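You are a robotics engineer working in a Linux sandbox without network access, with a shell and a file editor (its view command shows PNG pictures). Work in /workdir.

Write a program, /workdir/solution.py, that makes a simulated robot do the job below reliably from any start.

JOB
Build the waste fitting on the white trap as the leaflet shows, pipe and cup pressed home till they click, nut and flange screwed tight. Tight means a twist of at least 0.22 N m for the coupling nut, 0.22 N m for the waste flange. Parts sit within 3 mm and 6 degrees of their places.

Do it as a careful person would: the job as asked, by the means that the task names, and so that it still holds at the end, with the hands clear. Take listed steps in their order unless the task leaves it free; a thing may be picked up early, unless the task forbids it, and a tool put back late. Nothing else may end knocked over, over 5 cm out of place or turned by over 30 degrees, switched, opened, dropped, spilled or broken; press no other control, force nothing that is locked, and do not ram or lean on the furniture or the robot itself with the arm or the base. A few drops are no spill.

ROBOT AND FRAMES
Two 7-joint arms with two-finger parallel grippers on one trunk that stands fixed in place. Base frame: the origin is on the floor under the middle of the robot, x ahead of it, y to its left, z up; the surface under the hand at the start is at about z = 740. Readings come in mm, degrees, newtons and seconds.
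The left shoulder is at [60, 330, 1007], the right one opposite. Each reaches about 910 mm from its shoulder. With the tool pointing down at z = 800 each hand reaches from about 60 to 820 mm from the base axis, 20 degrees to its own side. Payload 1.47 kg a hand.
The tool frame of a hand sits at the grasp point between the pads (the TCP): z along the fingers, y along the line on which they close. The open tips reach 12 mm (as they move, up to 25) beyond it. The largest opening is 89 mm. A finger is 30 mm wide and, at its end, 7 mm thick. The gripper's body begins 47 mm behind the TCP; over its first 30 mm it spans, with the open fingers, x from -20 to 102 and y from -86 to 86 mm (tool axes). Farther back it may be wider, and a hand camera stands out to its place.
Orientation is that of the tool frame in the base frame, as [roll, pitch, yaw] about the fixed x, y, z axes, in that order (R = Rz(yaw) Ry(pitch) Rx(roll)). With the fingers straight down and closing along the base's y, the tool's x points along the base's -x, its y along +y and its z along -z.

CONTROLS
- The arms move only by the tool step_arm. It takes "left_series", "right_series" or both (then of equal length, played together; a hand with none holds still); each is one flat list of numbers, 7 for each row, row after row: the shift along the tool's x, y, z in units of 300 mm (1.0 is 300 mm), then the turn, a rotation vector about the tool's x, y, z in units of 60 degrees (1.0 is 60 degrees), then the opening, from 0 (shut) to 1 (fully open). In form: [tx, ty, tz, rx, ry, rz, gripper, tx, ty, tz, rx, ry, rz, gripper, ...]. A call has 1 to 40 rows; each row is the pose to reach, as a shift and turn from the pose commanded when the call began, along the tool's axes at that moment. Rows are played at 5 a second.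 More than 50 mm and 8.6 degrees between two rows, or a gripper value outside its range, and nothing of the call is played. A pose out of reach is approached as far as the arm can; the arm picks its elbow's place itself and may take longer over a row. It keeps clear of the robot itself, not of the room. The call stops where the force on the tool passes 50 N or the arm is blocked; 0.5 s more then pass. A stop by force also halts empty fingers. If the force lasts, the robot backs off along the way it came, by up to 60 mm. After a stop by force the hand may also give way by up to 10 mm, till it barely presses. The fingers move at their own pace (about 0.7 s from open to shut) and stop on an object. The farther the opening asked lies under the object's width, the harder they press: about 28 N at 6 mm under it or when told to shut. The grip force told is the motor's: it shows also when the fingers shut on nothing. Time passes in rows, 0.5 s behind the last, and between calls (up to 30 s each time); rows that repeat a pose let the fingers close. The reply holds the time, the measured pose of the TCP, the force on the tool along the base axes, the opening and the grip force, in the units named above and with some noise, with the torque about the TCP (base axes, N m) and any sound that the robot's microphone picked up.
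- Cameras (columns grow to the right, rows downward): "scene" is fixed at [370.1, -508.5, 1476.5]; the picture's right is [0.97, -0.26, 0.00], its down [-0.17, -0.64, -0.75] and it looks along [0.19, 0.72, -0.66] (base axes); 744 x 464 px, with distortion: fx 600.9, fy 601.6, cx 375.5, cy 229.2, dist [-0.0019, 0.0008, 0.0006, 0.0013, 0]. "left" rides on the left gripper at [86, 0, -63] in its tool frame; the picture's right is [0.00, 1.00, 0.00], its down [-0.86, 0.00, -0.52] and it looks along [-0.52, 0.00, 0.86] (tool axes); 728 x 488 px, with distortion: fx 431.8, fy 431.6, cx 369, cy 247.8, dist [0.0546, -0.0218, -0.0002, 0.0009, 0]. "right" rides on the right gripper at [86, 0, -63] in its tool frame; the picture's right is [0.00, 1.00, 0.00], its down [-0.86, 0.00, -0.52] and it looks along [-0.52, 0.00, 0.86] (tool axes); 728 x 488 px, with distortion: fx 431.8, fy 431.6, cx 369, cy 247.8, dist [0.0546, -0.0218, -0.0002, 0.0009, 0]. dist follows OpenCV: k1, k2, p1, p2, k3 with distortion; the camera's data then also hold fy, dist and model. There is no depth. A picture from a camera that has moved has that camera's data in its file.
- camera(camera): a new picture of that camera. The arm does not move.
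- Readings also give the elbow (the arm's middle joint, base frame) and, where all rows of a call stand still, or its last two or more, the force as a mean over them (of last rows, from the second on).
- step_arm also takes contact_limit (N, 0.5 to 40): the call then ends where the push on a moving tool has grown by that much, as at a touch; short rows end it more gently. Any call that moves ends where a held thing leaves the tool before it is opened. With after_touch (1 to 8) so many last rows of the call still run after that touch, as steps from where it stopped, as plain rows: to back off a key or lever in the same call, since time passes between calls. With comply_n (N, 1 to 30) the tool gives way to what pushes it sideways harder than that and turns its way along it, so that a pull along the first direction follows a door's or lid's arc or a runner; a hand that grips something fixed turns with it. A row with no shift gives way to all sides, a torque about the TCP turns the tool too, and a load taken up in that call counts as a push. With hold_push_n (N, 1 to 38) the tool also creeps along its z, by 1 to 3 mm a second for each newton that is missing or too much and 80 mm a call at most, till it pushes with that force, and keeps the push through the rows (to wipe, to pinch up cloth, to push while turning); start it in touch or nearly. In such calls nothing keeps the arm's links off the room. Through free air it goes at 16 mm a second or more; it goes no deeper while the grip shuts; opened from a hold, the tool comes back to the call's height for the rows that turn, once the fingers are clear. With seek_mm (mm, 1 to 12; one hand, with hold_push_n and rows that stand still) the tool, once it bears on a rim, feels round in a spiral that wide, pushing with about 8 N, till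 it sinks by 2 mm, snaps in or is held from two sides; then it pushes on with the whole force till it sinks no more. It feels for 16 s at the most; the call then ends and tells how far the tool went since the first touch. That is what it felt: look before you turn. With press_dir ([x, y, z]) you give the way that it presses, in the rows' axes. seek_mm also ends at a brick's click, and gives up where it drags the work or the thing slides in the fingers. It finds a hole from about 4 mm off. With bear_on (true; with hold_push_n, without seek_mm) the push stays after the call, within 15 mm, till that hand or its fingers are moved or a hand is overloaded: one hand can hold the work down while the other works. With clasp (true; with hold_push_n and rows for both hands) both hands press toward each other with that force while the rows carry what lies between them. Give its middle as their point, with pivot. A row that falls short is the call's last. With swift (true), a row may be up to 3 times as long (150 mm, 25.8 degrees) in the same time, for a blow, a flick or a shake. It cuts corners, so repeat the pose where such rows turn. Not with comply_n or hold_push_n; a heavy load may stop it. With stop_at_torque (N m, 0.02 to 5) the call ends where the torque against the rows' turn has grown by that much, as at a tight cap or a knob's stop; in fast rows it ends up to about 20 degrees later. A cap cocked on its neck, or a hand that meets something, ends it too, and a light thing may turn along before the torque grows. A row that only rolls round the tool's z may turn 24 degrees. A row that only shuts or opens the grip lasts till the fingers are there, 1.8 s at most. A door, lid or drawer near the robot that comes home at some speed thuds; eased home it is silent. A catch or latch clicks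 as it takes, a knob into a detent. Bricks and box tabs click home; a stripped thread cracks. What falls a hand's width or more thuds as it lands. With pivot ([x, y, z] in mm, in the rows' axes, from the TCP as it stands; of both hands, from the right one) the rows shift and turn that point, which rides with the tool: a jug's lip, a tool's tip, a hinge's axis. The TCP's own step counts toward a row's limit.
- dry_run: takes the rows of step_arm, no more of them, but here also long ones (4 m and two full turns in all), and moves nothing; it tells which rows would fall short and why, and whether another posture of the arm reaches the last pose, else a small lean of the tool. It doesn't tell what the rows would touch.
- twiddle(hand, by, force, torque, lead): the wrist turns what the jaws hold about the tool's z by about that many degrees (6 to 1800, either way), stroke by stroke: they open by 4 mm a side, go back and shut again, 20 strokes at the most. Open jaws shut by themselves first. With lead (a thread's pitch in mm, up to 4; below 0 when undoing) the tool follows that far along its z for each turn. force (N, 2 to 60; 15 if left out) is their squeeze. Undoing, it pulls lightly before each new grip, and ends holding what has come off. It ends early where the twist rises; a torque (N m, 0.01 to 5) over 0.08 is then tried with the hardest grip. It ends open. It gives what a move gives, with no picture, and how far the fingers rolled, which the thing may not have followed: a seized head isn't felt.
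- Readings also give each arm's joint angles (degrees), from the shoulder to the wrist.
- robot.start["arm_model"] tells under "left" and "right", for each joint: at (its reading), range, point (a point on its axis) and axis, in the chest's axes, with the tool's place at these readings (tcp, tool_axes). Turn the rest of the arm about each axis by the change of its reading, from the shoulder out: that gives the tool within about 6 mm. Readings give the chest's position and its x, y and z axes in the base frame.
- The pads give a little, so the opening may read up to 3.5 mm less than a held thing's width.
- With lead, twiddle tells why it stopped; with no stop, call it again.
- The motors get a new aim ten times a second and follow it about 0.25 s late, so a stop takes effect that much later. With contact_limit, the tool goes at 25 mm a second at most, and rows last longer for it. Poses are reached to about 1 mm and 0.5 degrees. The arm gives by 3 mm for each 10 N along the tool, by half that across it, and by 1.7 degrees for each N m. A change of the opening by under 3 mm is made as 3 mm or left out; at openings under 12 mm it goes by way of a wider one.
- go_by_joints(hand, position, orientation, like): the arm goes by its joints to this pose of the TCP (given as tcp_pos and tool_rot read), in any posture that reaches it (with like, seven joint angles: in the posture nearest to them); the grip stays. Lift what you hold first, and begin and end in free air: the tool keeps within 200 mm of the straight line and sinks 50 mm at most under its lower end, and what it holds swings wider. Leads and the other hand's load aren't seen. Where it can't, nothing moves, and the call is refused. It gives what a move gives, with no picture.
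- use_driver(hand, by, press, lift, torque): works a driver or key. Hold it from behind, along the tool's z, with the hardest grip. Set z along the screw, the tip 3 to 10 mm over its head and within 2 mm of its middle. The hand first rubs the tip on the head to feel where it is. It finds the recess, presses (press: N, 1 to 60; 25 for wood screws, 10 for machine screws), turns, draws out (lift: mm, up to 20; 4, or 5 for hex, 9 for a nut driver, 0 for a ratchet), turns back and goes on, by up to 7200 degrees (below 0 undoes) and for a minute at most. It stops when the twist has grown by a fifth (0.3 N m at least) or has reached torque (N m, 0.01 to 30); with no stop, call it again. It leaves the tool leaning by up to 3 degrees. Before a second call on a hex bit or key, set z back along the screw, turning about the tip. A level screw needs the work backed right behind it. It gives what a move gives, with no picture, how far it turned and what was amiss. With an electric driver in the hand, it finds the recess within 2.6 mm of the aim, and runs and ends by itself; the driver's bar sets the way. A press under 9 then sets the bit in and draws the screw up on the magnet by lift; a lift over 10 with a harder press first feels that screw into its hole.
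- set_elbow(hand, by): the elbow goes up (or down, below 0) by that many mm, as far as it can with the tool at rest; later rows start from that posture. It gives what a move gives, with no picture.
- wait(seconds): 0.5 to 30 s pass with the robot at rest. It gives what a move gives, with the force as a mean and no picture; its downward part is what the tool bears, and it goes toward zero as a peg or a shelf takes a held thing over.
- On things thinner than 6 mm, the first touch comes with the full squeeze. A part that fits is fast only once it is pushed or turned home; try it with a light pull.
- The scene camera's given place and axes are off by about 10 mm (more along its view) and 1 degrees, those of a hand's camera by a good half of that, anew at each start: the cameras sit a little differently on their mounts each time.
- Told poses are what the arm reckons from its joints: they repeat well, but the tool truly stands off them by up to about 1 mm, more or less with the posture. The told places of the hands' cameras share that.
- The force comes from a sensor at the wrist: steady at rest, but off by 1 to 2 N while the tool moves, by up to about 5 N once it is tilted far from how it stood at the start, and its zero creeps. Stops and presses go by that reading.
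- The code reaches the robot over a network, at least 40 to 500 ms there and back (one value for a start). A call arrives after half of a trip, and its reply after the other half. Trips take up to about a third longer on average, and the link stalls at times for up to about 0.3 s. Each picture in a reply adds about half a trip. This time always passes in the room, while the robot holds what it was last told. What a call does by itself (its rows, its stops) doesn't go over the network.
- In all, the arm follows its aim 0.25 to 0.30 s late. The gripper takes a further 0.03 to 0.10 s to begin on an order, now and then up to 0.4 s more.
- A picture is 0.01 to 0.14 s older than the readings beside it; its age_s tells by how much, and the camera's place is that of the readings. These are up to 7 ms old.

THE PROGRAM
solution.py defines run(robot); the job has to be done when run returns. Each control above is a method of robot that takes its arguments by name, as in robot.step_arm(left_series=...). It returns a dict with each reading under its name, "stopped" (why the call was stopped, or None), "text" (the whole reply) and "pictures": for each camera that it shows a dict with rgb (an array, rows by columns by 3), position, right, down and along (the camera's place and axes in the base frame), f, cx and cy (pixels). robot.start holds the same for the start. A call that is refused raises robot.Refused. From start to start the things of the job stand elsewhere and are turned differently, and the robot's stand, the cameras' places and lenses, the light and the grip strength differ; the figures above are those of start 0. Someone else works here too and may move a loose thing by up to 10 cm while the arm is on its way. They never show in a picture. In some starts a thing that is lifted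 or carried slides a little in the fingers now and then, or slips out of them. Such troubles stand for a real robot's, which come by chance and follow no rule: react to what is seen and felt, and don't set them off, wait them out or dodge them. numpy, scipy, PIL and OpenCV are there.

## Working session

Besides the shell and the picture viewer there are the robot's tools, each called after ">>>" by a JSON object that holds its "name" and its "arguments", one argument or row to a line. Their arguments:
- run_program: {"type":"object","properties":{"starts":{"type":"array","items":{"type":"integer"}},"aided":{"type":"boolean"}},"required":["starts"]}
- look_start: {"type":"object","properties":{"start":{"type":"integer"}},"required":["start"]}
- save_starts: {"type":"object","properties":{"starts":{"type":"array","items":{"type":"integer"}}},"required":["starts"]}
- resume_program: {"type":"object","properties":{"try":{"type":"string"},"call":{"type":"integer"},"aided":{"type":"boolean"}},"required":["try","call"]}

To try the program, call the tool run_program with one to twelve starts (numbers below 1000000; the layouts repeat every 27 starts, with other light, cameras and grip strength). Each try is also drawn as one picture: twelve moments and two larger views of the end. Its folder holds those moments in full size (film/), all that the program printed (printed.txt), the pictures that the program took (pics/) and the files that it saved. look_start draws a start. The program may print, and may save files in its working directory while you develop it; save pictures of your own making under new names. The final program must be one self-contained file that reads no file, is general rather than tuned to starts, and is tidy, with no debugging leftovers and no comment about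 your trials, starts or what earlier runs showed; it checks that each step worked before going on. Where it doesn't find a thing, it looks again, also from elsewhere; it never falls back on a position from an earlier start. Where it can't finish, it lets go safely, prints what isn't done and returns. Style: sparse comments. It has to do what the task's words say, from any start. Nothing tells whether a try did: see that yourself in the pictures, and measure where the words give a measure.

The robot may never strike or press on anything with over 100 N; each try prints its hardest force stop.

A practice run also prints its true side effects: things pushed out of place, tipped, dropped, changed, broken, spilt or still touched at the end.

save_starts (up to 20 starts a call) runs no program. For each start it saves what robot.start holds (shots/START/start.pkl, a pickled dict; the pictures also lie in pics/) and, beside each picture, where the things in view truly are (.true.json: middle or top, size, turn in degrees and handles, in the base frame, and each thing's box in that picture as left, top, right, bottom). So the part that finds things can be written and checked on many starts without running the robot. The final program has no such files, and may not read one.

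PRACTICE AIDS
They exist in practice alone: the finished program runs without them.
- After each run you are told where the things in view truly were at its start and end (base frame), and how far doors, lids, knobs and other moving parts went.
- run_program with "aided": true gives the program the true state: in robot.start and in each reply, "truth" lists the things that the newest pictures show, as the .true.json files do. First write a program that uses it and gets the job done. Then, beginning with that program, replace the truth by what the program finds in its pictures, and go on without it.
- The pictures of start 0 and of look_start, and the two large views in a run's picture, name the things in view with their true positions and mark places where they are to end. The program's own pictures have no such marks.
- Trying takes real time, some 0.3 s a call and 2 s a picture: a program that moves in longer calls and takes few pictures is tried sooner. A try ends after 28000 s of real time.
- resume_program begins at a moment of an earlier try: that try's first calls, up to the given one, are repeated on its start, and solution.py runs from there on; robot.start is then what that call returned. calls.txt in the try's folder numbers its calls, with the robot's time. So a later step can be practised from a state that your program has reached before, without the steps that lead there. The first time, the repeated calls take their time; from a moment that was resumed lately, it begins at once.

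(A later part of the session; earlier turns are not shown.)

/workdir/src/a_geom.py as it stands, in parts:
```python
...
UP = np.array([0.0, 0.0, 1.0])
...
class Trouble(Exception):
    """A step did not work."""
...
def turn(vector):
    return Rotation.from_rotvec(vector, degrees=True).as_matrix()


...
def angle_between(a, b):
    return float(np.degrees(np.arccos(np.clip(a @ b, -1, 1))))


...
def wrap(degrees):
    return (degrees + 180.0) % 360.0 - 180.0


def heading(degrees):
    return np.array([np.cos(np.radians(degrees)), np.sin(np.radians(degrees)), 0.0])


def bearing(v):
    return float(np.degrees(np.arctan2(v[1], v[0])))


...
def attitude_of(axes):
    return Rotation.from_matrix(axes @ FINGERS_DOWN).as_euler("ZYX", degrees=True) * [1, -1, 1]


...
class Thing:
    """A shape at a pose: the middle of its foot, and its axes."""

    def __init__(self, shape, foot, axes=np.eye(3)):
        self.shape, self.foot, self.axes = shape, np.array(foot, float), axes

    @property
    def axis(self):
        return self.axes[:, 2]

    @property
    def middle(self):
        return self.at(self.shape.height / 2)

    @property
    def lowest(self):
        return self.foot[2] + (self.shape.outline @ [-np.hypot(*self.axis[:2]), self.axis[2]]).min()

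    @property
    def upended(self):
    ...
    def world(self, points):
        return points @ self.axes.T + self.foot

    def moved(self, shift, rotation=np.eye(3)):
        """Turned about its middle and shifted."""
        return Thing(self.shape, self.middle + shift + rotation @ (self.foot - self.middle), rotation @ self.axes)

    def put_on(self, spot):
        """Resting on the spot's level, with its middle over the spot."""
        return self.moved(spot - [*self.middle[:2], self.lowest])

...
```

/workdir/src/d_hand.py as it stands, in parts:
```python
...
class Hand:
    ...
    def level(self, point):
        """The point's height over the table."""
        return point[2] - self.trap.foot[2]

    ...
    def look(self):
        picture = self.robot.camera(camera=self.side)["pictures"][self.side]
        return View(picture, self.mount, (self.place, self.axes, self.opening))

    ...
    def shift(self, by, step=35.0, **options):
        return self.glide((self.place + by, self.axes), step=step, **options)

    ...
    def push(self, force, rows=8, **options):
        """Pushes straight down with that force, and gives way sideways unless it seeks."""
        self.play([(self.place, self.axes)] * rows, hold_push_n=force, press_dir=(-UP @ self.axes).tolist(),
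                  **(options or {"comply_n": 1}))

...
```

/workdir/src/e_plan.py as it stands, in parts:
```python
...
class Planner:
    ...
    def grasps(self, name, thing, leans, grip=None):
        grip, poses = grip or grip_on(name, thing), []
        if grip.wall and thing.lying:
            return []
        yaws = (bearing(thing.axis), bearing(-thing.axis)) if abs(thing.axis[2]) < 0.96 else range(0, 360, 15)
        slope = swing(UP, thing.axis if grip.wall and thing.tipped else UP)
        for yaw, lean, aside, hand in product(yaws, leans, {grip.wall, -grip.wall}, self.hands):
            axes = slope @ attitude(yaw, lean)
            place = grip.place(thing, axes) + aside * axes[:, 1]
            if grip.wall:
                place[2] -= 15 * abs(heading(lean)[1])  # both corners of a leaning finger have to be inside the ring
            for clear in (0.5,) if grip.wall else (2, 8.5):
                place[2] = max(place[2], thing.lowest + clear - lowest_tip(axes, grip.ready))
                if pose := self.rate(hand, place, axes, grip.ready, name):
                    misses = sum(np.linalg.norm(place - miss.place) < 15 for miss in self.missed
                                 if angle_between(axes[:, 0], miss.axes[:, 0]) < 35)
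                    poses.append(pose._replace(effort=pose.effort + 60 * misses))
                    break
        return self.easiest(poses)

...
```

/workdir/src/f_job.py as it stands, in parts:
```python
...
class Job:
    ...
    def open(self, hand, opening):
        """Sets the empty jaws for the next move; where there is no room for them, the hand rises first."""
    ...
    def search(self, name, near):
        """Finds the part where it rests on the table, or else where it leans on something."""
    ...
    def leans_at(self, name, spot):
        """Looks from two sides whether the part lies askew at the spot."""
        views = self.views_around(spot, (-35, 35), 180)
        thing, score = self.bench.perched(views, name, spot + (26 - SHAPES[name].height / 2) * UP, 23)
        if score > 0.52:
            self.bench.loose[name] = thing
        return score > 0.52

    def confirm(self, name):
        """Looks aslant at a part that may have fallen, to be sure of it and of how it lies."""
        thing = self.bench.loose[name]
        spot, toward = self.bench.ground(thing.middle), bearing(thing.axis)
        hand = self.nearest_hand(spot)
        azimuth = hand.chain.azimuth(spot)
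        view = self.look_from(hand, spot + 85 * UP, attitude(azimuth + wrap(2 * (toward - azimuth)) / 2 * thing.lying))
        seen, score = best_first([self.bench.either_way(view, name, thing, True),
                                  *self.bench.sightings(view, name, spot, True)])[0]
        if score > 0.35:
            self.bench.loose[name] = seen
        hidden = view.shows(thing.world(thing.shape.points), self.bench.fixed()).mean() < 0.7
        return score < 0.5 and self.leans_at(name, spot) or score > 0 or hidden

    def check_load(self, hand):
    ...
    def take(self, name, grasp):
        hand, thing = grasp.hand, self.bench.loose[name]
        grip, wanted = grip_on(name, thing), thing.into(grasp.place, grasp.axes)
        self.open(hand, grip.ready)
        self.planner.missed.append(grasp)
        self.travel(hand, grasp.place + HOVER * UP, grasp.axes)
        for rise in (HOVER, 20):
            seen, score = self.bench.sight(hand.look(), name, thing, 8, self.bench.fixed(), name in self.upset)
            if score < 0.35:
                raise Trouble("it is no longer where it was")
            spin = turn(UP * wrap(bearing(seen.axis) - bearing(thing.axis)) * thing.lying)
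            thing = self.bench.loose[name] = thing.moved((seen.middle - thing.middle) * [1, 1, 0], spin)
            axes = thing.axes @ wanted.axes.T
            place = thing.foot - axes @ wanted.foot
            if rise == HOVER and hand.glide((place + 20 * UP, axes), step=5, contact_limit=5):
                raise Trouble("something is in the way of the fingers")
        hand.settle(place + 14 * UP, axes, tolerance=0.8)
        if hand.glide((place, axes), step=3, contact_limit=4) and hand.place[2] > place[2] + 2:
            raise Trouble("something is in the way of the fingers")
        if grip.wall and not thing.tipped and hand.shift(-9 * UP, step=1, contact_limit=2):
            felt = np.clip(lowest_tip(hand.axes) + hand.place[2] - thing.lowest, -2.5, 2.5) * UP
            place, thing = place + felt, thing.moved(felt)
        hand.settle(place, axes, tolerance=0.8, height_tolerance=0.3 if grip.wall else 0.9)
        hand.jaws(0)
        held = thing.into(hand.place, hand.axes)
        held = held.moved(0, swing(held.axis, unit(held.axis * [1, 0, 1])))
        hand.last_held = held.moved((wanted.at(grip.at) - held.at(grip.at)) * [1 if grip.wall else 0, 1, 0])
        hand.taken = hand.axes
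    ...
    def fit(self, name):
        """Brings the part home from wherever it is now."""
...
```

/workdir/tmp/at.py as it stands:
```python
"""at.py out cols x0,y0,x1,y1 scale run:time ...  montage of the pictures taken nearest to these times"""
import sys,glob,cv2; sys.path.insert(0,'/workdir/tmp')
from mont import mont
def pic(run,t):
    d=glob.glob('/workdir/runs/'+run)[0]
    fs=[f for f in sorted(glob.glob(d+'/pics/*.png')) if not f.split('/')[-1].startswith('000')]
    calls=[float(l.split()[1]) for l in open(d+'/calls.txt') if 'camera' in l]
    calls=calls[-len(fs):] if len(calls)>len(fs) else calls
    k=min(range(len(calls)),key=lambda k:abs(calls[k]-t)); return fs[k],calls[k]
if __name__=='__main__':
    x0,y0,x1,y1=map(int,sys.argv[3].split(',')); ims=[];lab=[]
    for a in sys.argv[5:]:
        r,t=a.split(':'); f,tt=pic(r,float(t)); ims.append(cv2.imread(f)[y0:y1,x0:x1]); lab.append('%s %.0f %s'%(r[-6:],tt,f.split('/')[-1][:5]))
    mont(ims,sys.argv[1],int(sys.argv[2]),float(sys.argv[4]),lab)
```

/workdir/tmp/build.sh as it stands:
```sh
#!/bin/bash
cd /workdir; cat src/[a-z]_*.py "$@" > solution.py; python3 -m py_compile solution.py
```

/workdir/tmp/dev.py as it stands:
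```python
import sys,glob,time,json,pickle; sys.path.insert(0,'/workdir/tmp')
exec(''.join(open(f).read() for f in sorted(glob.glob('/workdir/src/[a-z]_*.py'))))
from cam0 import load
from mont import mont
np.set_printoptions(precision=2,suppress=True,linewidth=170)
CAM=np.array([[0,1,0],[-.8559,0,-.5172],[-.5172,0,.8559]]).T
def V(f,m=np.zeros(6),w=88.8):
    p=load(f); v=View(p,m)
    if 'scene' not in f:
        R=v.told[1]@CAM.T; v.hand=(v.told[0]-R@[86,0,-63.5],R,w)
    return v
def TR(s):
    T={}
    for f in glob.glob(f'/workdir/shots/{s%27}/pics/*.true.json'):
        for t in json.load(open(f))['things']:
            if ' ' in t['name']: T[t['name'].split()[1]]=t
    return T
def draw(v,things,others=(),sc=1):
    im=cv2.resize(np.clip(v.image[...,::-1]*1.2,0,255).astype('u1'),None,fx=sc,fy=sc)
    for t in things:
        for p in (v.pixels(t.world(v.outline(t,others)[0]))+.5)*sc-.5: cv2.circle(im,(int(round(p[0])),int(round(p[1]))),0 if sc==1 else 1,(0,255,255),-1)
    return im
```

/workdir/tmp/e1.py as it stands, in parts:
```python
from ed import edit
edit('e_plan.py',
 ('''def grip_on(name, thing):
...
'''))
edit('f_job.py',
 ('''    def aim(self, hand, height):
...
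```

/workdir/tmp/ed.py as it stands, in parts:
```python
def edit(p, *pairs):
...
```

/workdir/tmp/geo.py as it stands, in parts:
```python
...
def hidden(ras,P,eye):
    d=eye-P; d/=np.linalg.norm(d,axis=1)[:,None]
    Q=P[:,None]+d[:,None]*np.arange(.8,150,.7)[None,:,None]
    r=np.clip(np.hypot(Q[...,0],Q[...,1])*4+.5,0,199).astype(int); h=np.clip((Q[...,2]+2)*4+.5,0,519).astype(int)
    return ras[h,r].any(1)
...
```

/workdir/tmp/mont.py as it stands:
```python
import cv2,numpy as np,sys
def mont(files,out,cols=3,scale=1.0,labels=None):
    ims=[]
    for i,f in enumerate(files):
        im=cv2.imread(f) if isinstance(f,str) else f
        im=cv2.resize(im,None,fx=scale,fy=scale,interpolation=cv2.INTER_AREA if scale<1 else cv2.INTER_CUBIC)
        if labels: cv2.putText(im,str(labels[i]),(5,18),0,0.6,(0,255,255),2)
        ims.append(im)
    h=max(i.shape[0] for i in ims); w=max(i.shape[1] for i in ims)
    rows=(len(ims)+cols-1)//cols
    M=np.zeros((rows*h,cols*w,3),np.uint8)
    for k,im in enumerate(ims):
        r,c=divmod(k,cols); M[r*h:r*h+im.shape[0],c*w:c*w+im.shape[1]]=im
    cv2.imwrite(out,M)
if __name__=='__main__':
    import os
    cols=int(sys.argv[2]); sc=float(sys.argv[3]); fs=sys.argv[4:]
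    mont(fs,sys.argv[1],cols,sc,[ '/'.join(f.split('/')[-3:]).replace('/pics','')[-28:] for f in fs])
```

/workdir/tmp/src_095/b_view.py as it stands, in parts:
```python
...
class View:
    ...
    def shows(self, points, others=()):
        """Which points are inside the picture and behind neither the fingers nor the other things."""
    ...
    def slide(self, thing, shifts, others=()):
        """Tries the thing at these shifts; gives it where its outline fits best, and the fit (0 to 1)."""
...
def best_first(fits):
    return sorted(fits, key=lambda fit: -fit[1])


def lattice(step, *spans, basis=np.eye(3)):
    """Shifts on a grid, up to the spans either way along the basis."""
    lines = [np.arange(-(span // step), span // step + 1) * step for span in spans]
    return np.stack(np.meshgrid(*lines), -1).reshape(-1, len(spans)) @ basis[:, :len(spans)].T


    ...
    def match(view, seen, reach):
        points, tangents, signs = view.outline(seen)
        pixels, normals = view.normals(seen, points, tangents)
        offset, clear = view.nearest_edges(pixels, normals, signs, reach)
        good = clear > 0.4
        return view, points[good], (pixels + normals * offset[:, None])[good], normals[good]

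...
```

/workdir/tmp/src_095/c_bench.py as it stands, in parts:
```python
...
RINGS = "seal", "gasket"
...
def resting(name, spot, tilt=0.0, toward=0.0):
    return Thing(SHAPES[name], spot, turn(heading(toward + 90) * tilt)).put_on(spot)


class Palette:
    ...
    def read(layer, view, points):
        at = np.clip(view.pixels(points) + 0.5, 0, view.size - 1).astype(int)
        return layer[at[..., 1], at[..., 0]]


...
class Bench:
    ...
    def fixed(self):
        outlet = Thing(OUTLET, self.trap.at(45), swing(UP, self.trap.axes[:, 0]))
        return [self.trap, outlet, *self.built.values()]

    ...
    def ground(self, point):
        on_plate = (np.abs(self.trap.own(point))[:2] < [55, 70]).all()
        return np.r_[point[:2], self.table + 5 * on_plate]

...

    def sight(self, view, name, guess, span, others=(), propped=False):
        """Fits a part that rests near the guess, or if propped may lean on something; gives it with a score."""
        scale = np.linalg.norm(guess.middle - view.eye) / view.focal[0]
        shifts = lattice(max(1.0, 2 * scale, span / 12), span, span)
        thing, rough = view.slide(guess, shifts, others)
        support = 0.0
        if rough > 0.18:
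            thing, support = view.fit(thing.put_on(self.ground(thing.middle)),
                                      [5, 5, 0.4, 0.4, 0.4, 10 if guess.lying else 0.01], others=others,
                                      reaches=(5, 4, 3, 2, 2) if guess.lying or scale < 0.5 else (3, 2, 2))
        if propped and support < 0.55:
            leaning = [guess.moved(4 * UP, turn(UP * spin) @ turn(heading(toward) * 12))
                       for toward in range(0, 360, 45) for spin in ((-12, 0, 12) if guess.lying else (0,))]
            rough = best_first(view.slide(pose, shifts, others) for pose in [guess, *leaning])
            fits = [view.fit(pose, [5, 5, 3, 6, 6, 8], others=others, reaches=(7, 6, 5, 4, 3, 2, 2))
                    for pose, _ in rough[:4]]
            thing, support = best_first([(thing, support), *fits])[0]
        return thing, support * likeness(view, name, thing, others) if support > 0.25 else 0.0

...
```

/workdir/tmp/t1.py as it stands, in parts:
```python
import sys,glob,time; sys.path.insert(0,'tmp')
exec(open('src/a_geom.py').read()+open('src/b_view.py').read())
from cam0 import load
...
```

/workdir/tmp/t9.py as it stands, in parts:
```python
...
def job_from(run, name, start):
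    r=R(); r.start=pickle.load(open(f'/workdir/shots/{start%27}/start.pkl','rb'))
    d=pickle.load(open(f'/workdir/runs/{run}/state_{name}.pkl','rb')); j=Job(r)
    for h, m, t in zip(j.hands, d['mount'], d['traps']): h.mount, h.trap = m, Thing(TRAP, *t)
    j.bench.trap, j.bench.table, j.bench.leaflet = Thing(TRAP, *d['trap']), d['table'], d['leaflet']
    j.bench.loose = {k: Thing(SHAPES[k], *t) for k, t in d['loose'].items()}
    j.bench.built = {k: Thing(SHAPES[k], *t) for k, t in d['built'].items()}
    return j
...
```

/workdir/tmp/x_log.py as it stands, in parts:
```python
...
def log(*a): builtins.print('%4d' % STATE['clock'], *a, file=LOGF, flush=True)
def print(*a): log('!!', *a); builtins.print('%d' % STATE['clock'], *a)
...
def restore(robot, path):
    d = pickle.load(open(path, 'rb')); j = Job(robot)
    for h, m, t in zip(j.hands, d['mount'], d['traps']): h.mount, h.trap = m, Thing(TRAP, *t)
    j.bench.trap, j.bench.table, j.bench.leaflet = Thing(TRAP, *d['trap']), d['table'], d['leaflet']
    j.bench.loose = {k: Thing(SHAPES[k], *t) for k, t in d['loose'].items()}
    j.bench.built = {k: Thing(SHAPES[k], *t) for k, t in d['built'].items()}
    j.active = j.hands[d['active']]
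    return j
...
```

```bash
cd /workdir && awk '$1>=185 && $1<=490' runs/098_start255/log.txt | cut -c1-200; echo; grep -B6 -A3 "passed its" runs/098_start249/log.txt | cut -c1-200;  echo; awk '$1>=650' runs/098_start249/log.txt | cut -c1-200; python3 tmp/at.py tmp/m.png 4 0,0,728,488 0.55 098_start255:213 098_start255:243 098_start255:246 098_start255:284 098_start255:307 098_start255:324 098_start255:402 098_start255:433 098_start249:690 098_start249:698 098_start249:702 098_start249:706
```

```text
 188 loose nut(754,261) seal(685,280) cup(554,250) gasket(559,-94) flange(442,-74) plug(642,-41)
 201 pinch w 26.5
 212 state seal2 after call 90
 225   stack None 0.2 
 234 loose nut(754,262) gasket(560,-94) seal(706,37) plug(642,-42) flange(441,-74) cup(554,250)
 239   confirm True turned 0 [0.0, 0.0] err [-1.3  0.6  0.5] tilt 0/12
 239 state seal after call 101
 239 == seal
 239 take left [701.1  25.2 773.4] [-15.  -0.   0.] effort 61
 253   touch True low corner 8.5 [-0.4  0.   0.8]
 256   shut w 3.7 low corner 12.8 [ 1.6 -2.5  0.9]
 256 !! seal: the fingers did not get it
 262   shut w 0.0 low corner 41.3 [-0.3 -0.2 -0.4]
 270 loose nut(754,262) gasket(560,-94) plug(642,-42) flange(441,-74) cup(554,250) seal(699,41)
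 275   confirm True turned 0 [0.0, 0.21] err [-1.2  0.7 -0.3] tilt 0/16
 275 == seal
 275 take left [710.7  42.7 773.6] [-90.  -0.   0.] effort 63
 291   touch True low corner 8.9 [-0.1 -0.3  0.5]
 294   shut w 0.0 low corner 12.0 [ 0.2 -0.3  0.8]
 294 !! seal: the fingers did not get it
 300   shut w 0.0 low corner 41.8 [-0.3  0.   0. ]
 307 loose nut(754,262) gasket(560,-94) seal(696,51) plug(642,-42) flange(441,-74) cup(554,250)
 312   confirm True turned 0 [0.25, 0.26] err [-0.9  0.9 -1.2] tilt 0/0
 312 == seal
 312 take left [709.   51.9 773.7] [90. -0.  0.] effort 70
 324 !! seal: it is no longer where it was
 328   shut w 0.0 low corner 59.9 [ 0.1 -0.3 -0.1]
 336 loose nut(754,262) gasket(560,-94) cup(555,250) seal(695,51) plug(642,-42) flange(441,-74)
 341   confirm True turned 0 [0.25, 0.26] err [-0.7  0.8 -1.2] tilt 0/0
 341 == seal
 341 nudge
 368   shut w 0.0 low corner 7.5 [0.  0.6 0. ]
 372   shut w 0.0 low corner 8.7 [ 0.6 -2.1  2.4]
 385 loose gasket(560,-94) nut(754,262) cup(555,250) seal(695,51) flange(441,-74) plug(642,-42)
 391   confirm True turned 0 [0.26, 0.22] err [-1.1  0.7 -1.2] tilt 0/0
 391 take left [708.8  52.7 773.6] [90. -0.  0.] effort 70
 402 !! seal: it is no longer where it was
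 407   shut w 0.0 low corner 59.1 [-0.3 -0.1 -0.4]
 416 loose nut(754,262) gasket(560,-94) cup(555,250) seal(695,51) plug(642,-42) flange(441,-74)
 422   confirm True turned 0 [0.25, 0.28] err [-1.1  0.7 -1.2] tilt 0/0
 422 == seal
 422 take left [708.8  52.7 773.6] [90. -0.  0.] effort 130
 433 !! seal: it is no longer where it was
 437   shut w 0.0 low corner 59.8 [-0.2 -0.1  0. ]
 445 loose nut(754,262) gasket(560,-94) cup(555,250) seal(695,52) plug(642,-42) flange(441,-74)
 450   confirm True turned 0 [0.24, 0.27] err [-1.   0.5 -1.3] tilt 0/0
 450 == seal
 450 take left [708.9  52.5 773.6] [90. -0.  0.] effort 190
 462 !! seal: it is no longer where it was
 466   shut w 0.0 low corner 58.7 [-0.1  0.1 -0.1]
 475 loose nut(754,262) gasket(560,-95) cup(555,250) seal(695,51) plug(642,-42) flange(441,-74)
 481   confirm True turned 0 [0.23, 0.23] err [-1.1  0.6 -1.2] tilt 0/0
 481 == seal
 481 nudge
 481 !! seal: no hand can get at it

 720   push 9  tips [ 12.2 -19.2 169.5] w 9.6 [ 0.6 -0.2  8.7]
 723   push 2.5  tips [ 12.  -19.4 169.3] w 12.6 [ 0.3 -0.1  2.6]
 737   stack [  0.2   0.3 166. ] 0.82 err [0.2 0.1 0.2] tilt 1/1
 744   gauge 45 -> 44.8 asked 45.0
 750   push 13  tips [  0.2   0.9 172.9] w 45.5 [-2.2 -0.8 10.9]
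 752   push 13  tips [  0.1   0.8 172.8] w 45.5 [-0.4 -0.7 12.6]
 754   >> ['stopped in row 5 (right hand): the force on the tool passed its limit at 50 N (the readings are from after the stop)']
 760   stack [  0.6   0.4 163.8] 0.89 err [0.6 0.3 0. ] tilt 0/0
 765 !! not fitted: gasket, flange, plug

 656 state gasket2 after call 327
 669   stack None 0.31 
 682 loose flange(582,-224) gasket(653,-35) plug(450,-112)
 685   confirm True turned 0 [0.0, 0.0] err [-0.5 -1.2 -4.9] tilt 0/9
 685 state gasket after call 339
 685 == gasket
 685 take right [652.5 -59.5 767.9] [ 0. -0.  0.] effort 12
 700   touch True low corner 0.8 [0.3 0.1 0.6]
 705   shut w 10.0 low corner 4.2 [0.3 0.2 0.7]
 706 !! gasket: it does not show in the fingers
 708 == gasket
 711   load [ 0.3  0.3 -0.3] turn 7.9 [0.25, 0.44] w 9.6 err [1.2 1.1 2.2] tilt 8/7
 714   load [-1.2 -0.   2.6] turn 3.4 [0.43, 0.75] w 9.6 err [ 0.  -0.1  0.1] tilt 3/4
 717   let go r [609.9  27.6 935. ] [30.  7.  4.] w9.6 F[1.1 0.7 0.2] [ -0.6   0.4 166.3]
 720   push 9  tips [ 12.2 -19.2 169.5] w 9.6 [ 0.6 -0.2  8.7]
 723   push 2.5  tips [ 12.  -19.4 169.3] w 12.6 [ 0.3 -0.1  2.6]
 737   stack [  0.2   0.3 166. ] 0.82 err [0.2 0.1 0.2] tilt 1/1
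 744   gauge 45 -> 44.8 asked 45.0
 750   push 13  tips [  0.2   0.9 172.9] w 45.5 [-2.2 -0.8 10.9]
 752   push 13  tips [  0.1   0.8 172.8] w 45.5 [-0.4 -0.7 12.6]
 754   >> ['stopped in row 5 (right hand): the force on the tool passed its limit at 50 N (the readings are from after the stop)']
 760   stack [  0.6   0.4 163.8] 0.89 err [0.6 0.3 0. ] tilt 0/0
 765 !! not fitted: gasket, flange, plug
```

View /workdir/tmp/m.png

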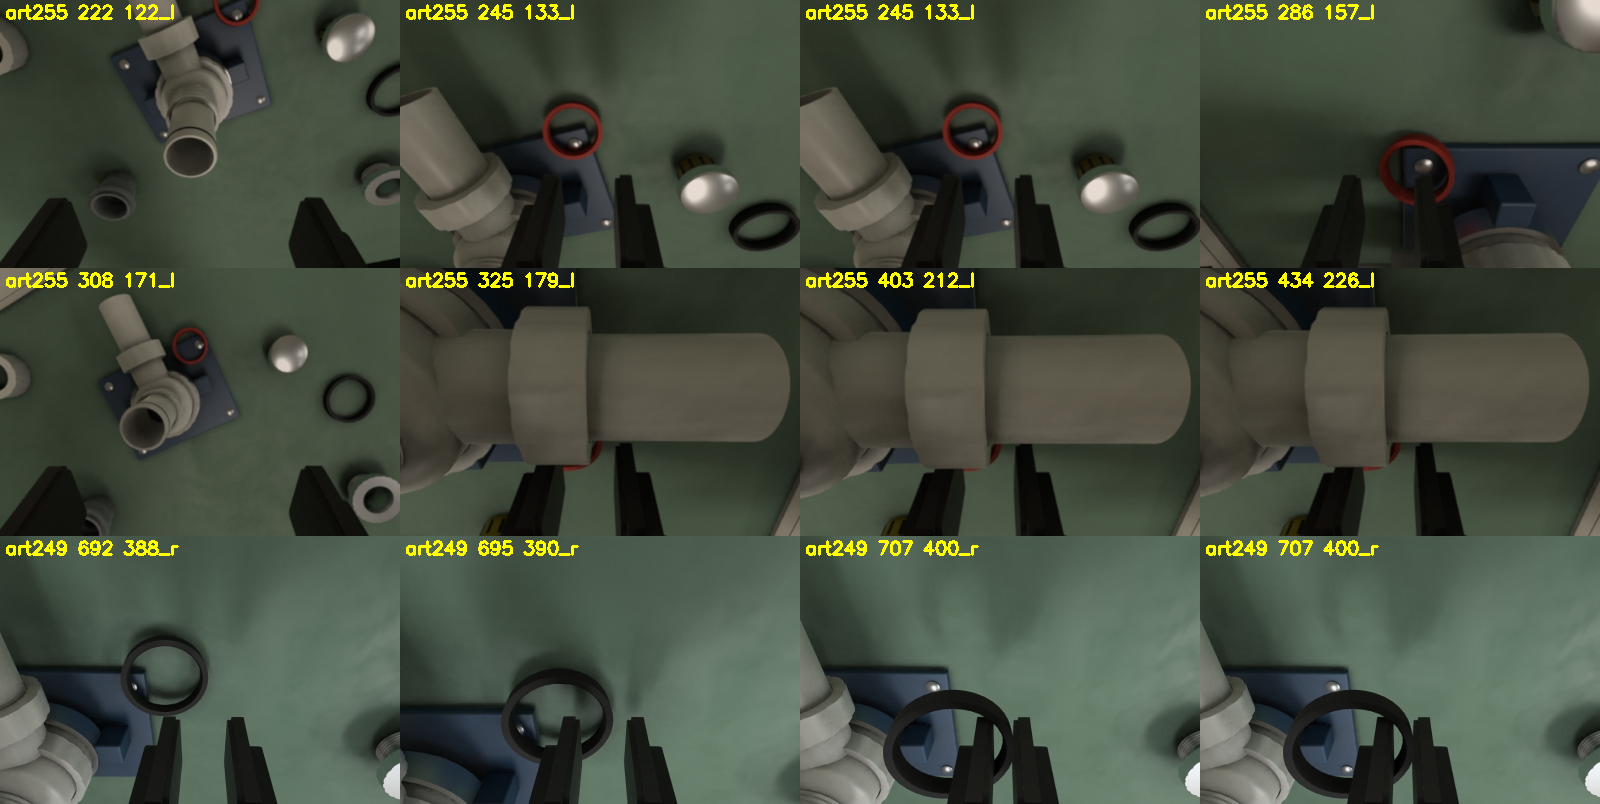

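```bash
cd /workdir && grep -h ">>" runs/089_*/log.txt | cut -c1-200 | sort | uniq -c | head -20; python3 - <<'E'
import glob,re
for f in sorted(glob.glob('runs/09[5-8]*/log.txt'))+sorted(glob.glob('runs/07[0-4]*/log.txt')):
    name=None; L=open(f).read().split('\n'); out=[]
    for l in L:
        b=l[5:]
        if b.startswith('=='): name=b[3:].strip()
        if name=='gasket' and re.match(r'  push 1[3-9]',b): out=[b[2:]]
        if name=='gasket' and 'passed its' in b: out.append('STOP')
    print(f[5:-8],*out)
E
```

```text
      1  125   >> ['stopped in row 2 (right hand): the held thing left the tool']
      1  143   >> ['stopped in row 2 (right hand): the held thing left the tool']
      1  190   >> ['stopped in row 2 (right hand): the held thing left the tool']
      1  223   >> ['stopped in row 2 (right hand): the held thing left the tool']
      1  238   >> ['stopped in row 6 (right hand): the force on the tool passed its limit at 50 N (the readings are from after the stop)']
      1  270   >> ['stopped in row 2 (right hand): the held thing left the tool']
095_start235 push 13  tips [  0.7   0.2 172.5] w 45.6 [-1.2 -1.2 12.9]
095_start236 push 13  tips [  0.3   1.1 172.1] w 45.6 [ 0.4 -0.6 11.7]
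095_start237 push 13  tips [  0.1   0.5 172.3] w 45.6 [-0.1 -0.6 13.1]
095_start238 push 16  tips [  1.2   0.2 172.7] w 46.1 [ 0.7  0.  16.1]
095_start239 push 13  tips [  0.6  -0.7 171.9] w 45.5 [ 1.2  0.  12.6]
095_start240 push 16  tips [  0.3   0.8 173.2] w 46.0 [-0.3  0.4 15.5]
095_start241
095_start242 push 13  tips [  0.    0.2 172.4] w 45.6 [ 0.5 -0.1 12.4]
095_start243 push 16  tips [  0.6  -0.2 173.1] w 46.4 [-1.7  0.9 16.4]
095_start244 push 13  tips [ -0.2  -0.7 173. ] w 45.6 [-0.8 -0.1 12.4]
095_start245 push 16  tips [  1.2   0.5 172. ] w 46.0 [-1.9 -0.8 16.3]
095_start246 push 19  tips [  0.1   0.2 173.6] w 46.5 [ 0.9  1.5 17.6]
096_start241 push 13  tips [  0.2  -0.9 172.9] w 46.0 [-0.6  0.2 12.8] STOP
097_start241 push 13  tips [  0.2  -0.4 172.8] w 45.6 [-0.9  0.1 13.2]
098_start247 push 13  tips [  0.4   0.4 172.4] w 45.2 [ 0.  -0.3 11.8]
098_start248 push 13  tips [  0.7  -0.5 173.1] w 45.6 [ 1.3  0.4 12.4]
098_start249 push 13  tips [  0.1   0.8 172.8] w 45.5 [-0.4 -0.7 12.6] STOP
098_start250 push 13  tips [  0.6  -0.8 172. ] w 45.6 [ 0.1 -0.7 12.5]
098_start251 push 16  tips [  0.2  -0.6 172.2] w 45.9 [-0.9 -0.1 15.8]
098_start252 push 13  tips [ -0.1  -0.5 172.2] w 45.6 [-1.4  0.3 12.7]
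098_start253 push 13  tips [  0.5  -0.2 172.6] w 45.5 [-1.1  1.  12.9]
098_start254 push 13  tips [  0.9  -0.4 172.7] w 45.6 [-0.2 -0.5 13.4]
098_start255
098_start256 push 13  tips [  0.9  -0.6 172.4] w 45.6 [-0.3 -0.2 12.9]
070_start161
071_start161
072_start171 push 13  tips [  0.5   0.6 172.3] w 45.6 [-2.3  0.6 12.4]
072_start172 push 13  tips [  0.7  -0.5 173. ] w 45.6 [-1.5  0.4 12.7]
072_start173 push 13  tips [ -0.1  -0.8 172.6] w 46.0 [-1.9  0.7 13. ]
072_start174 push 13  tips [  0.6  -0.4 172.4] w 45.6 [-0.3  0.7 12.5]
072_start175 push 13  tips [  0.3  -0.3 171.8] w 45.6 [-1.5  1.  13.5]
072_start176 push 13  tips [  0.3  -0.  172.5] w 45.6 [ 0.2 -0.5 12.1]
072_start177 push 13  tips [  0.4   0.  172.7] w 45.5 [-1.4 -0.9 12.5]
072_start178 push 13  tips [  0.7  -0.5 172. ] w 45.5 [-2.   0.5 12.1]
072_start179 push 13  tips [  0.3   0.  172.2] w 45.6 [-1.5  0.1 13. ]
072_start180 push 13  tips [  0.3   0.8 171.9] w 45.6 [-0.1 -1.  13.4]
072_start181 push 13  tips [  0.4   0.2 172.3] w 45.5 [-1.7 -0.8 13.2]
072_start188 push 13  tips [  0.4   0.1 172.5] w 45.6 [-0.4  0.2 12.6]
073_start182 push 13  tips [  0.6   0.7 172.1] w 45.5 [-0.4  0.3 12.1]
073_start183 push 13  tips [  0.1   0.5 172.2] w 45.6 [ 0.7  0.4 12.1]
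073_start184 push 13  tips [  0.7  -0.1 171.7] w 45.6 [-0.5  0.8 13.1]
073_start185 push 13  tips [  0.2   0.4 172.4] w 45.6 [ 0.6 -0.4 12.3]
073_start186 push 13  tips [  0.3   0.  172.8] w 45.6 [-0.9 -0.7 13. ]
073_start187 push 13  tips [ -0.2  -0.9 172.3] w 45.6 [-0.5  0.2 12.3]
073_start189 push 13  tips [  1.4   0.  172.3] w 45.6 [ 0.4 -1.3 11.9]
073_start190 push 16  tips [ -0.1  -0.3 172. ] w 46.0 [-0.6  1.  15.8]
073_start191 push 13  tips [  0.5  -0.1 172. ] w 45.6 [-0.4 -0.1 12.6]
073_start192 push 16  tips [  0.5  -0.4 172. ] w 46.1 [ 0.9 -0.4 15.3]
073_start193 push 16  tips [  0.3   0.4 172.7] w 45.5 [-0.1 -0.7 15.3]
073_start194 push 13  tips [  0.1  -0.3 172.1] w 45.6 [-2.   1.3 13.4]
074_start195 push 13  tips [  0.8  -0.2 172.3] w 45.6 [-0.2  0.4 12.1]
074_start196 push 13  tips [  0.   -0.  172.2] w 45.6 [-0.1  1.1 13.1]
074_start197 push 13  tips [  0.   -0.7 173. ] w 45.5 [-1.7 -0.1 13.1]
074_start198 push 13  tips [  0.6  -0.7 172.3] w 45.6 [-0.1 -0.1 13.1]
074_start199 push 13  tips [  0.3  -0.2 171.6] w 45.6 [-0.2 -0.1 13.1]
074_start200 push 13  tips [  0.5  -0.3 172.4] w 45.6 [-0.7  0.1 12.4]
074_start201 push 16  tips [  0.3   0.3 172.3] w 45.9 [-0.7  0.6 15.8]
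074_start202 push 16  tips [  0.8  -0.  173.2] w 46.0 [-0.5  0.6 16. ]
074_start203 push 13  tips [  0.5  -0.  172.2] w 45.4 [-0.7 -0.1 11.8]
074_start204 push 13  tips [  0.8   0.3 172.5] w 45.9 [-0.6  0.2 12.3]
074_start205 push 13  tips [ -0.3  -0.1 172.3] w 45.6 [-0.8  0.2 13. ]
074_start215 push 13  tips [  0.   -0.  172.3] w 45.6 [ 0.9 -0.2 12.2]
```

```bash
cd /workdir && awk '$2>748 && $2<757' runs/098_start249/calls.txt; cat > tmp/x_spike.py <<'E'
def run(robot):
    j = restore(robot, '/workdir/runs/098_start249/state_gasket.pkl'); h = j.hands[1]; h.asked = 45.0
    for rep in range(12):
        h.push(1.5, 5); builtins.print(rep, h.tips - h.trap.foot, attitude_of(h.axes), h.opening, h.force, h.stopped[:70])
        h.push(13, 4); h.push(13, 4); builtins.print('    ', h.tips - h.trap.foot, attitude_of(h.axes), h.opening, h.force, h.stopped[:70])
E
tmp/build.sh tmp/x_log.py tmp/x_spike.py
```

```text
379 749.1 s step_arm
380 750.7 s step_arm
381 752.2 s step_arm
382 754.0 s step_arm
383 755.6 s step_arm
```

>>> {"name": "resume_program", "arguments": {
  "try": "098_start249",
  "call": 381,
  "aided": true
}}

```text
start 249: the program ran to its end; ended at 812 s after 36 calls; force stops 1, the hardest at 50 N; side effects: wa gasket is still touched; picture: runs/099_start249/film.png
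truly, at the start (base frame, mm): pipe seal middle [716.0, -51.0, 744.0], turned 52.0 degrees; waste gasket middle [575.0, -80.0, 744.0], turned -101.0 degrees; basin plug middle [451.0, -112.0, 755.0], turned -9.0 degrees; tail pipe middle [713.0, 179.0, 756.0], turned 156.0 degrees; coupling nut middle [604.0, 192.0, 751.0], turned 103.0 degrees; waste cup middle [443.0, 58.0, 762.0], turned 125.0 degrees; waste flange middle [583.0, -224.0, 754.0], turned -5.0 degrees
truly, at the end (base frame, mm): pipe seal middle [600.0, 50.0, 836.0], turned 131.0 degrees; waste gasket middle [600.0, 50.0, 908.0], turned -121.0 degrees; basin plug middle [451.0, -112.0, 755.0], turned -9.0 degrees; tail pipe middle [600.0, 50.0, 842.0], turned -106.0 degrees; coupling nut middle [600.0, 50.0, 833.0], turned 89.0 degrees; waste cup middle [600.0, 50.0, 886.0], turned 120.0 degrees; waste flange middle [583.0, -224.0, 754.0], turned -5.0 degrees; leaflet middle [880.0, -61.0, 873.0], turned -95.0 degrees
0 [ -0.9  -0.1 173.1] [34.9 -0.  -0.1] 44.8 [ 0.1  0.5 -0.3] stopped in row 5 (right hand): the force on the tool passed its limit 
     [ -0.3   0.1 172.8] [34.9  0.5 -0. ] 45.5 [-0.5 -0.1 12.6] 
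1 [ -1.3  -0.2 173. ] [34.9 -0.1  0. ] 45.1 [1.6 0.9 3. ] 
     [ -1.   -0.2 172.8] [34.9  0.4 -0. ] 45.5 [ 0.1  0.2 12.5] 
2 [ -2.1  -1.2 173.1] [34.9 -0.3  0. ] 45.1 [-0.4 -0.2  3.1] 
     [ -2.   -1.1 172.9] [34.9  0.4  0. ] 45.5 [ 0.1 -0.2 13. ] 
3 [ -2.9  -1.9 172.9] [34.9 -0.3  0. ] 45.1 [0.5 0.6 1.3] 
     [ -2.7  -1.7 172.7] [34.9  0.5  0. ] 45.5 [-0.7  0.3 12.8] 
4 [ -3.2  -2.2 172.9] [34.9 -0.1  0. ] 45.1 [1.1 0.3 3. ] 
     [ -2.9  -2.3 172.7] [34.9  0.5 -0. ] 45.5 [-0.3  0.  12.8] 
5 [ -3.9  -2.8 172.8] [34.9 -0.1  0. ] 45.1 [0.4 0.1 3.1] 
     [ -3.7  -2.6 172.6] [34.9  0.5 -0.1] 45.9 [ 0.  -0.5 13.1] 
6 [ -4.9  -3.7 172.9] [35.4  0.1  0. ] 45.1 [0.8 0.4 2.6] 
     [ -4.8  -3.5 172.7] [35.4  0.7 -0.1] 45.5 [ 0.1 -0.3 13. ] 
7 [ -5.6  -4.1 173. ] [35.4 -0.  -0. ] 45.1 [0.  0.  1.2] 
     [ -5.3  -4.  172.7] [35.4  0.7  0. ] 45.5 [-0.7  0.  12.4] 
8 [ -6.7  -4.6 173. ] [35.4  0.1 -0. ] 45.1 [1.6 1.1 2.2] 
     [ -6.7  -4.6 172.7] [35.4  0.8  0. ] 45.5 [ 0.5  0.7 12.5] 
9 [ -7.5  -5.3 172.8] [35.4 -0.  -0. ] 45.1 [-0.1 -0.3  3. ] 
     [ -7.4  -5.3 172.6] [35.4  0.8  0. ] 45.5 [ 0.4  0.7 12.2] 
10 [ -8.1  -6.1 172.9] [35.4 -0.   0. ] 45.1 [1.  0.8 2.7] 
     [ -8.   -6.  172.6] [35.4  0.8  0. ] 45.5 [ 0.4  0.4 12.6] 
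11 [ -8.9  -6.4 172.7] [35.4  0.5  0. ] 45.1 [1.5 1.2 2.3] 
     [ -8.8  -6.2 172.4] [35.4  1.1  0. ] 45.9 [ 0.3  0.  12.8]
```

```bash
cd /workdir/tmp && cat > t28.py <<'E'
from t9 import *
import re
from at import pic
# flat versus leaning fit in the confirm views of rings
for d in sorted(glob.glob('/workdir/runs/09[58]_*')):
    run=d.split('/')[-1]; s=int(run.split('start')[1]); name=None; last=None; n=0
    for l in open(d+'/log.txt'):
        b=l[5:]
        if b.startswith('state'): name=b.split()[1].rstrip('2')
        if b.startswith('loose'): last=b
        if b.startswith('  confirm') and name in RINGS and n<3:
            n+=1
            j=job_from(run,name,s); B=j.bench
            m=re.search(name+r'\((-?\d+),(-?\d+)',last); spot=B.ground(np.array([float(m[1]),float(m[2]),0]))
            f,t=pic(run,float(l[:4])+0.7); v=V(f,j.hands['right' in f].mount)
            guess=resting(name,spot); others=B.fixed(); shifts=lattice(1,12,12)
            th,_=v.slide(guess,shifts,others); th,sup=v.fit(th.put_on(B.ground(th.middle)),[5,5,.4,.4,.4,.01],others=others,reaches=(5,4,3,2,2))
            leaning=[guess.moved(4*UP,turn(heading(t)*12)) for t in range(0,360,45)]
            rough=best_first(v.slide(p,shifts,others) for p in [guess,*leaning])
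            t2,s2=best_first([v.fit(p,[5,5,3,6,6,8],others=others,reaches=(7,6,5,4,3,2,2)) for p,_ in rough[:4]])[0]
            print(run,name,l[:4],b.split('tilt')[-1].strip(),'| flat %.2f  free %.2f tilt %.0f low %.1f'%(sup,s2,angle_between(t2.axis,UP),t2.lowest-B.table))
E
python3 t28.py
```

```text
095_start240 seal  288 0/180 | flat 0.88  free 0.88 tilt 0 low -0.1
095_start241 gasket  620 11/171 | flat 0.70  free 0.77 tilt 12 low 0.9
095_start241 gasket  675 11/171 | flat 0.71  free 0.79 tilt 12 low 0.9
095_start241 gasket  733 11/171 | flat 0.73  free 0.80 tilt 11 low 0.9
095_start242 seal  194 0/0 | flat 0.89  free 0.89 tilt 0 low -0.4
095_start242 seal  244 0/0 | flat 0.90  free 0.91 tilt 1 low -0.2
095_start245 gasket  592 0/0 | flat 0.83  free 0.87 tilt 2 low -0.5
098_start247 seal  262 0/0 | flat 0.92  free 0.92 tilt 1 low -0.3
098_start247 gasket  607 0/0 | flat 0.85  free 0.88 tilt 1 low 0.6
098_start248 seal  326 0/0 | flat 0.92  free 0.92 tilt 0 low -0.4
098_start248 gasket  771 9/9 | flat 0.51  free 0.86 tilt 9 low -0.9
098_start249 seal  281 0/0 | flat 0.92  free 0.93 tilt 1 low 0.1
098_start249 gasket  685 0/9 | flat 0.56  free 0.87 tilt 10 low 0.3
098_start250 seal  226 0/0 | flat 0.94  free 0.94 tilt 1 low -0.1
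098_start250 gasket  603 0/0 | flat 0.88  free 0.88 tilt 0 low 0.4
098_start251 seal  302 0/0 | flat 0.92  free 0.92 tilt 1 low -0.0
098_start251 gasket  689 0/0 | flat 0.85  free 0.86 tilt 0 low 0.4
098_start252 seal  328 0/0 | flat 0.92  free 0.93 tilt 1 low -0.2
098_start252 gasket  710 0/0 | flat 0.89  free 0.88 tilt 0 low 0.0
098_start252 gasket  762 0/0 | flat 0.87  free 0.87 tilt 0 low -0.4
098_start253 seal  301 0/0 | flat 0.90  free 0.91 tilt 1 low -0.4
098_start253 seal  349 0/0 | flat 0.91  free 0.93 tilt 1 low -0.2
098_start253 gasket  792 10/9 | flat 0.55  free 0.85 tilt 10 low 0.3
098_start254 seal  293 0/0 | flat 0.92  free 0.93 tilt 1 low -0.9
098_start254 seal  327 0/0 | flat 0.90  free 0.91 tilt 0 low -0.3
098_start254 gasket  771 0/8 | flat 0.60  free 0.79 tilt 8 low -0.5
098_start255 seal  239 0/12 | flat 0.48  free 0.79 tilt 12 low 0.4
098_start255 seal  275 0/16 | flat 0.55  free 0.78 tilt 15 low 1.6
098_start255 seal  312 0/0 | flat 0.84  free 0.90 tilt 1 low 5.2
098_start256 seal  211 0/0 | flat 0.91  free 0.92 tilt 0 low 0.1
098_start256 gasket  551 8/8 | flat 0.55  free 0.88 tilt 8 low 0.2
```

```bash
cd /workdir/tmp && python3 - <<'E'
from ed import edit
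edit('a_geom.py',("""    @property
    def tipped(self):
        \"\"\"Whether it lies a little askew, as on the plate's edge.\"\"\"
        return 4 < angle_between(self.axis, UP) < 16

""",""))
edit('c_bench.py',("if propped and support < 0.55:","if propped and support < (0.78 if name in RINGS else 0.55):"),
("""    def sight(self, view,""","""    def hidden(self, view, thing):
        return view.shows(thing.world(thing.shape.points), self.fixed()).mean() < 0.7

    def sight(self, view,"""))
edit('e_plan.py',("thing.axis if grip.wall and thing.tipped else UP)","thing.axis if grip.wall and 4 < angle_between(thing.axis, UP) < 20 else UP)"))
edit('f_job.py',
("""        hidden = view.shows(thing.world(thing.shape.points), self.bench.fixed()).mean() < 0.7
        return score < 0.5 and self.leans_at(name, spot) or score > 0 or hidden
""","""        return score < 0.5 and self.leans_at(name, spot) or score > 0 or self.bench.hidden(view, thing)
"""),
("""            seen, score = self.bench.sight(hand.look(), name, thing, 8, self.bench.fixed(), name in self.upset)
            if score < 0.35:
                raise Trouble("it is no longer where it was")
            spin = turn(UP * wrap(bearing(seen.axis) - bearing(thing.axis)) * thing.lying)
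            thing = self.bench.loose[name] = thing.moved((seen.middle - thing.middle) * [1, 1, 0], spin)
""","""            view = hand.look()
            seen, score = self.bench.sight(view, name, thing, 8, self.bench.fixed(), name in self.upset)
            if score > 0.35:
                spin = turn(UP * wrap(bearing(seen.axis) - bearing(thing.axis)) * thing.lying)
                thing = self.bench.loose[name] = thing.moved((seen.middle - thing.middle) * [1, 1, 0], spin)
            elif name not in self.upset or not self.bench.hidden(view, thing):
                raise Trouble("it is no longer where it was")
"""),
("""        if grip.wall and not thing.tipped and hand.shift(-9 * UP""","""        if grip.wall and hand.level(thing.middle) < 6.5 and hand.shift(-9 * UP"""))
E
cd ..; cat > tmp/x4.py <<'E'
RUN, NAMES, ACTIVE, NEAR = '098_start255', ['seal'], 0, [700, 40, 800]
E
awk '$2>299 && $2<304' runs/098_start255/calls.txt
tmp/build.sh tmp/x_log.py tmp/x4.py tmp/x_resume2.py
```

```text
134 300.1 s step_arm
135 302.2 s step_arm
```

>>> {"name": "resume_program", "arguments": {
  "try": "098_start255",
  "call": 90,
  "aided": true
}}

```text
start 255: the program ran to its end; ended at 420 s after 98 calls; force stops 0; side effects: none; picture: runs/100_start255/film.png
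truly, at the start (base frame, mm): pipe seal middle [685.0, 281.0, 744.0], turned 79.0 degrees; waste gasket middle [561.0, -95.0, 744.0], turned 105.0 degrees; basin plug middle [643.0, -42.0, 755.0], turned -70.0 degrees; tail pipe middle [538.0, 141.0, 756.0], turned 142.0 degrees; coupling nut middle [754.0, 262.0, 751.0], turned -166.0 degrees; waste cup middle [555.0, 251.0, 762.0], turned 152.0 degrees; waste flange middle [443.0, -75.0, 754.0], turned -75.0 degrees
truly, at the end (base frame, mm): pipe seal middle [651.0, 100.0, 836.0], turned -25.0 degrees; waste gasket middle [561.0, -95.0, 744.0], turned 105.0 degrees; basin plug middle [643.0, -42.0, 755.0], turned -70.0 degrees; tail pipe middle [650.0, 100.0, 842.0], turned 131.0 degrees; coupling nut middle [754.0, 262.0, 751.0], turned -166.0 degrees; waste cup middle [555.0, 251.0, 762.0], turned 152.0 degrees; waste flange middle [443.0, -75.0, 754.0], turned -75.0 degrees; leaflet middle [932.0, 38.0, 873.0], turned -85.0 degrees
['pipe', 'seal']
```

```bash
cd /workdir && cut -c1-200 runs/100_start255/log.txt | head -50
```

```text
 218 loose nut(754,262) gasket(560,-94) flange(441,-74) seal(706,37) plug(642,-42) cup(554,250)
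 223   confirm True turned 12 [0.0, 0.0] err [-0.7  0.2 -0.2] tilt 12/12
 223 state seal after call 5
 223 == seal
 223 nudge
 285 loose seal(692,1) gasket(560,-94) plug(642,-42) nut(754,262) flange(441,-74) cup(554,250)
 291   confirm True turned 0 [0.24, 0.26] err [-0.1 -0.4 -0.3] tilt 0/0
 291 take left [691.9 -12.3 768.6] [ 0. -0.  0.] effort 25
 308   touch True low corner 0.5 [ 0.2 -0.2  0.9]
 313   shut w 11.9 low corner 4.3 [-0.4  0.   0.1]
 315   load [0.1 0.7 0.6] turn 0.6 [0.78, 0.79] w 11.9 err [-0.3 -0.4 -0.3] tilt 1/0
 319   load [-0.1 -0.2 -0.4] turn 0.2 [0.76, 0.77] w 11.9 err [-0.8  0.6 -0.1] tilt 0/1
 327   load [-0.4 -0.3  0.2] turn 0.2 [0.71, 0.73] w 11.9 err [-0.9 -0.2  0.1] tilt 0/1
 333   let go l [645.7  86.3 905.7] [-19.   1.   0.] w11.9 F[-0.1 -0.2 -0.3] [  0.3  -0.5 136.9]
 336   push 9  tips [ -3.8 -13.5 138.6] w 11.9 [-1.2  0.1  8.2]
 340   push 2.5  tips [ -4.2 -14.4 138.5] w 15.0 [-2.2  0.4  3.2]
 354   stack [ -0.2  -0.1 133.5] 0.87 err [-1.3 -0.2 -0.8] tilt 1/1
 362   gauge 28 -> 27.9 asked 28.0
 368   push 13  tips [  0.4   0.1 140. ] w 27.9 [-1.5  0.8  9.6]
 376   gauge 33.8 -> 34.0 asked 33.8
 385   push 13  tips [  0.5  -0.8 136.7] w 34.0 [-1.9  0.8  9.6]
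 387   push 13  tips [  0.7  -0.5 133.7] w 34.0 [-0.9  0.2  9.4]
 389   push 13  tips [  0.4  -0.6 128.4] w 34.0 [-1.9  0.8  9.5]
 397   gauge 32.7 -> 32.6 asked 32.7
 399   push 13  tips [ -0.2  -0.1 121. ] w 33.3 [ 0.2 -0.1  9.1]
 402   push 13  tips [ -0.2  -0.5 112.7] w 33.3 [ 0.3 -0.1  9. ]
 404   push 13  tips [  0.1  -0.6 107.9] w 33.3 [0.1 0.  9. ]
 405   push 13  tips [  0.1  -0.5 103.9] w 33.3 [-0.3  0.   9. ]
 407   push 13  tips [ -0.2  -0.6 100.5] w 33.3 [-0.2  0.  10.4]
 409   push 13  tips [ -0.2  -0.7 100.4] w 33.7 [-1.9  0.5 13.1]
 419   stack [ 0.2 -0.2 92. ] 0.73 err [-1.  -0.4 -0.3] tilt 1/0
```

>>> {"name": "resume_program", "arguments": {
  "try": "098_start255",
  "call": 134,
  "aided": true
}}

```text
start 255: the program ran to its end; ended at 450 s after 84 calls; force stops 0; side effects: none; picture: runs/101_start255/film.png
truly, at the start (base frame, mm): pipe seal middle [685.0, 281.0, 744.0], turned 79.0 degrees; waste gasket middle [561.0, -95.0, 744.0], turned 105.0 degrees; basin plug middle [643.0, -42.0, 755.0], turned -70.0 degrees; tail pipe middle [538.0, 141.0, 756.0], turned 142.0 degrees; coupling nut middle [754.0, 262.0, 751.0], turned -166.0 degrees; waste cup middle [555.0, 251.0, 762.0], turned 152.0 degrees; waste flange middle [443.0, -75.0, 754.0], turned -75.0 degrees
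truly, at the end (base frame, mm): pipe seal middle [650.0, 100.0, 836.0], turned -79.0 degrees; waste gasket middle [561.0, -95.0, 744.0], turned 105.0 degrees; basin plug middle [643.0, -42.0, 755.0], turned -70.0 degrees; tail pipe middle [650.0, 100.0, 842.0], turned 131.0 degrees; coupling nut middle [754.0, 262.0, 751.0], turned -166.0 degrees; waste cup middle [555.0, 251.0, 762.0], turned 152.0 degrees; waste flange middle [443.0, -75.0, 754.0], turned -75.0 degrees; leaflet middle [932.0, 38.0, 873.0], turned -85.0 degrees
['pipe', 'seal']
```

```bash
cd /workdir && cut -c1-200 runs/101_start255/log.txt | head -30; tmp/build.sh tmp/x_log.py
```

```text
 305 loose nut(754,261) gasket(560,-95) seal(695,50) flange(441,-74) plug(642,-42) cup(554,250)
 311   confirm True turned 0 [0.25, 0.27] err [-0.8  0.8 -1.3] tilt 0/0
 311 state seal after call 5
 311 == seal
 311 take left [709.1  51.8 773.6] [90. -0.  0.] effort 70
 330   shut w 11.9 low corner 8.7 [-0.1  0.   0.4]
 332   load [-0.9  0.2 -0.8] turn 0.9 [0.74, 0.75] w 11.9 err [-0.7 -0.4 -0.7] tilt 1/0
 338   load [ 0.4 -0.1 -0.1] turn 0.2 [0.71, 0.72] w 11.9 err [-0.5 -0.2 -0.7] tilt 0/1
 341   load [-0.2  0.   0.1] turn 0.3 [0.71, 0.71] w 11.9 err [-0.7  0.6 -0.6] tilt 0/1
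 351   let go l [645.5  86.7 904.1] [-22.   0.  -0.] w11.9 F[ 0.5 -0.5 -0.1] [  0.5  -0.2 136.6]
 354   push 9  tips [ -4.6 -13.3 138.5] w 11.9 [ 0.  -0.2  7.5]
 358   push 2.5  tips [ -4.5 -13.2 138.6] w 15.3 [-0.5  0.3  2.6]
 372   stack [  0.2  -0.1 135.6] 0.86 err [ 0.  -0.2 -0.8] tilt 1/1
 390   gauge 28 -> 27.5 asked 28.1
 401   push 13  tips [  0.6   0.2 140.3] w 27.9 [-1.3  0.7  8.7]
 409   gauge 33.8 -> 33.7 asked 33.8
 416   push 13  tips [  1.    0.4 137.4] w 34.0 [-1.  0.  9.]
 418   push 13  tips [  0.8   0.1 133.2] w 34.0 [-1.2 -0.3  9.2]
 425   gauge 32.7 -> 32.6 asked 32.7
 428   push 13  tips [  1.7   0.  125. ] w 33.3 [-0.6 -0.4  9.2]
 430   push 13  tips [  1.8  -0.  117.1] w 33.3 [ 0.  -0.2  9.1]
 433   push 13  tips [  1.5   0.3 109.3] w 33.3 [ 0.2 -0.2  8.9]
 435   push 13  tips [  1.3   0.1 104.6] w 33.3 [0.6 0.1 9.2]
 437   push 13  tips [  1.9  -0.1 100.4] w 33.3 [-0.1  0.1 10.1]
 438   push 13  tips [  1.9  -0.2 100.3] w 33.7 [-1.7  0.8 13.2]
 448   stack [ 0.1  0.1 91.1] 0.76 err [-0.2 -0.1 -1.2] tilt 1/0
```

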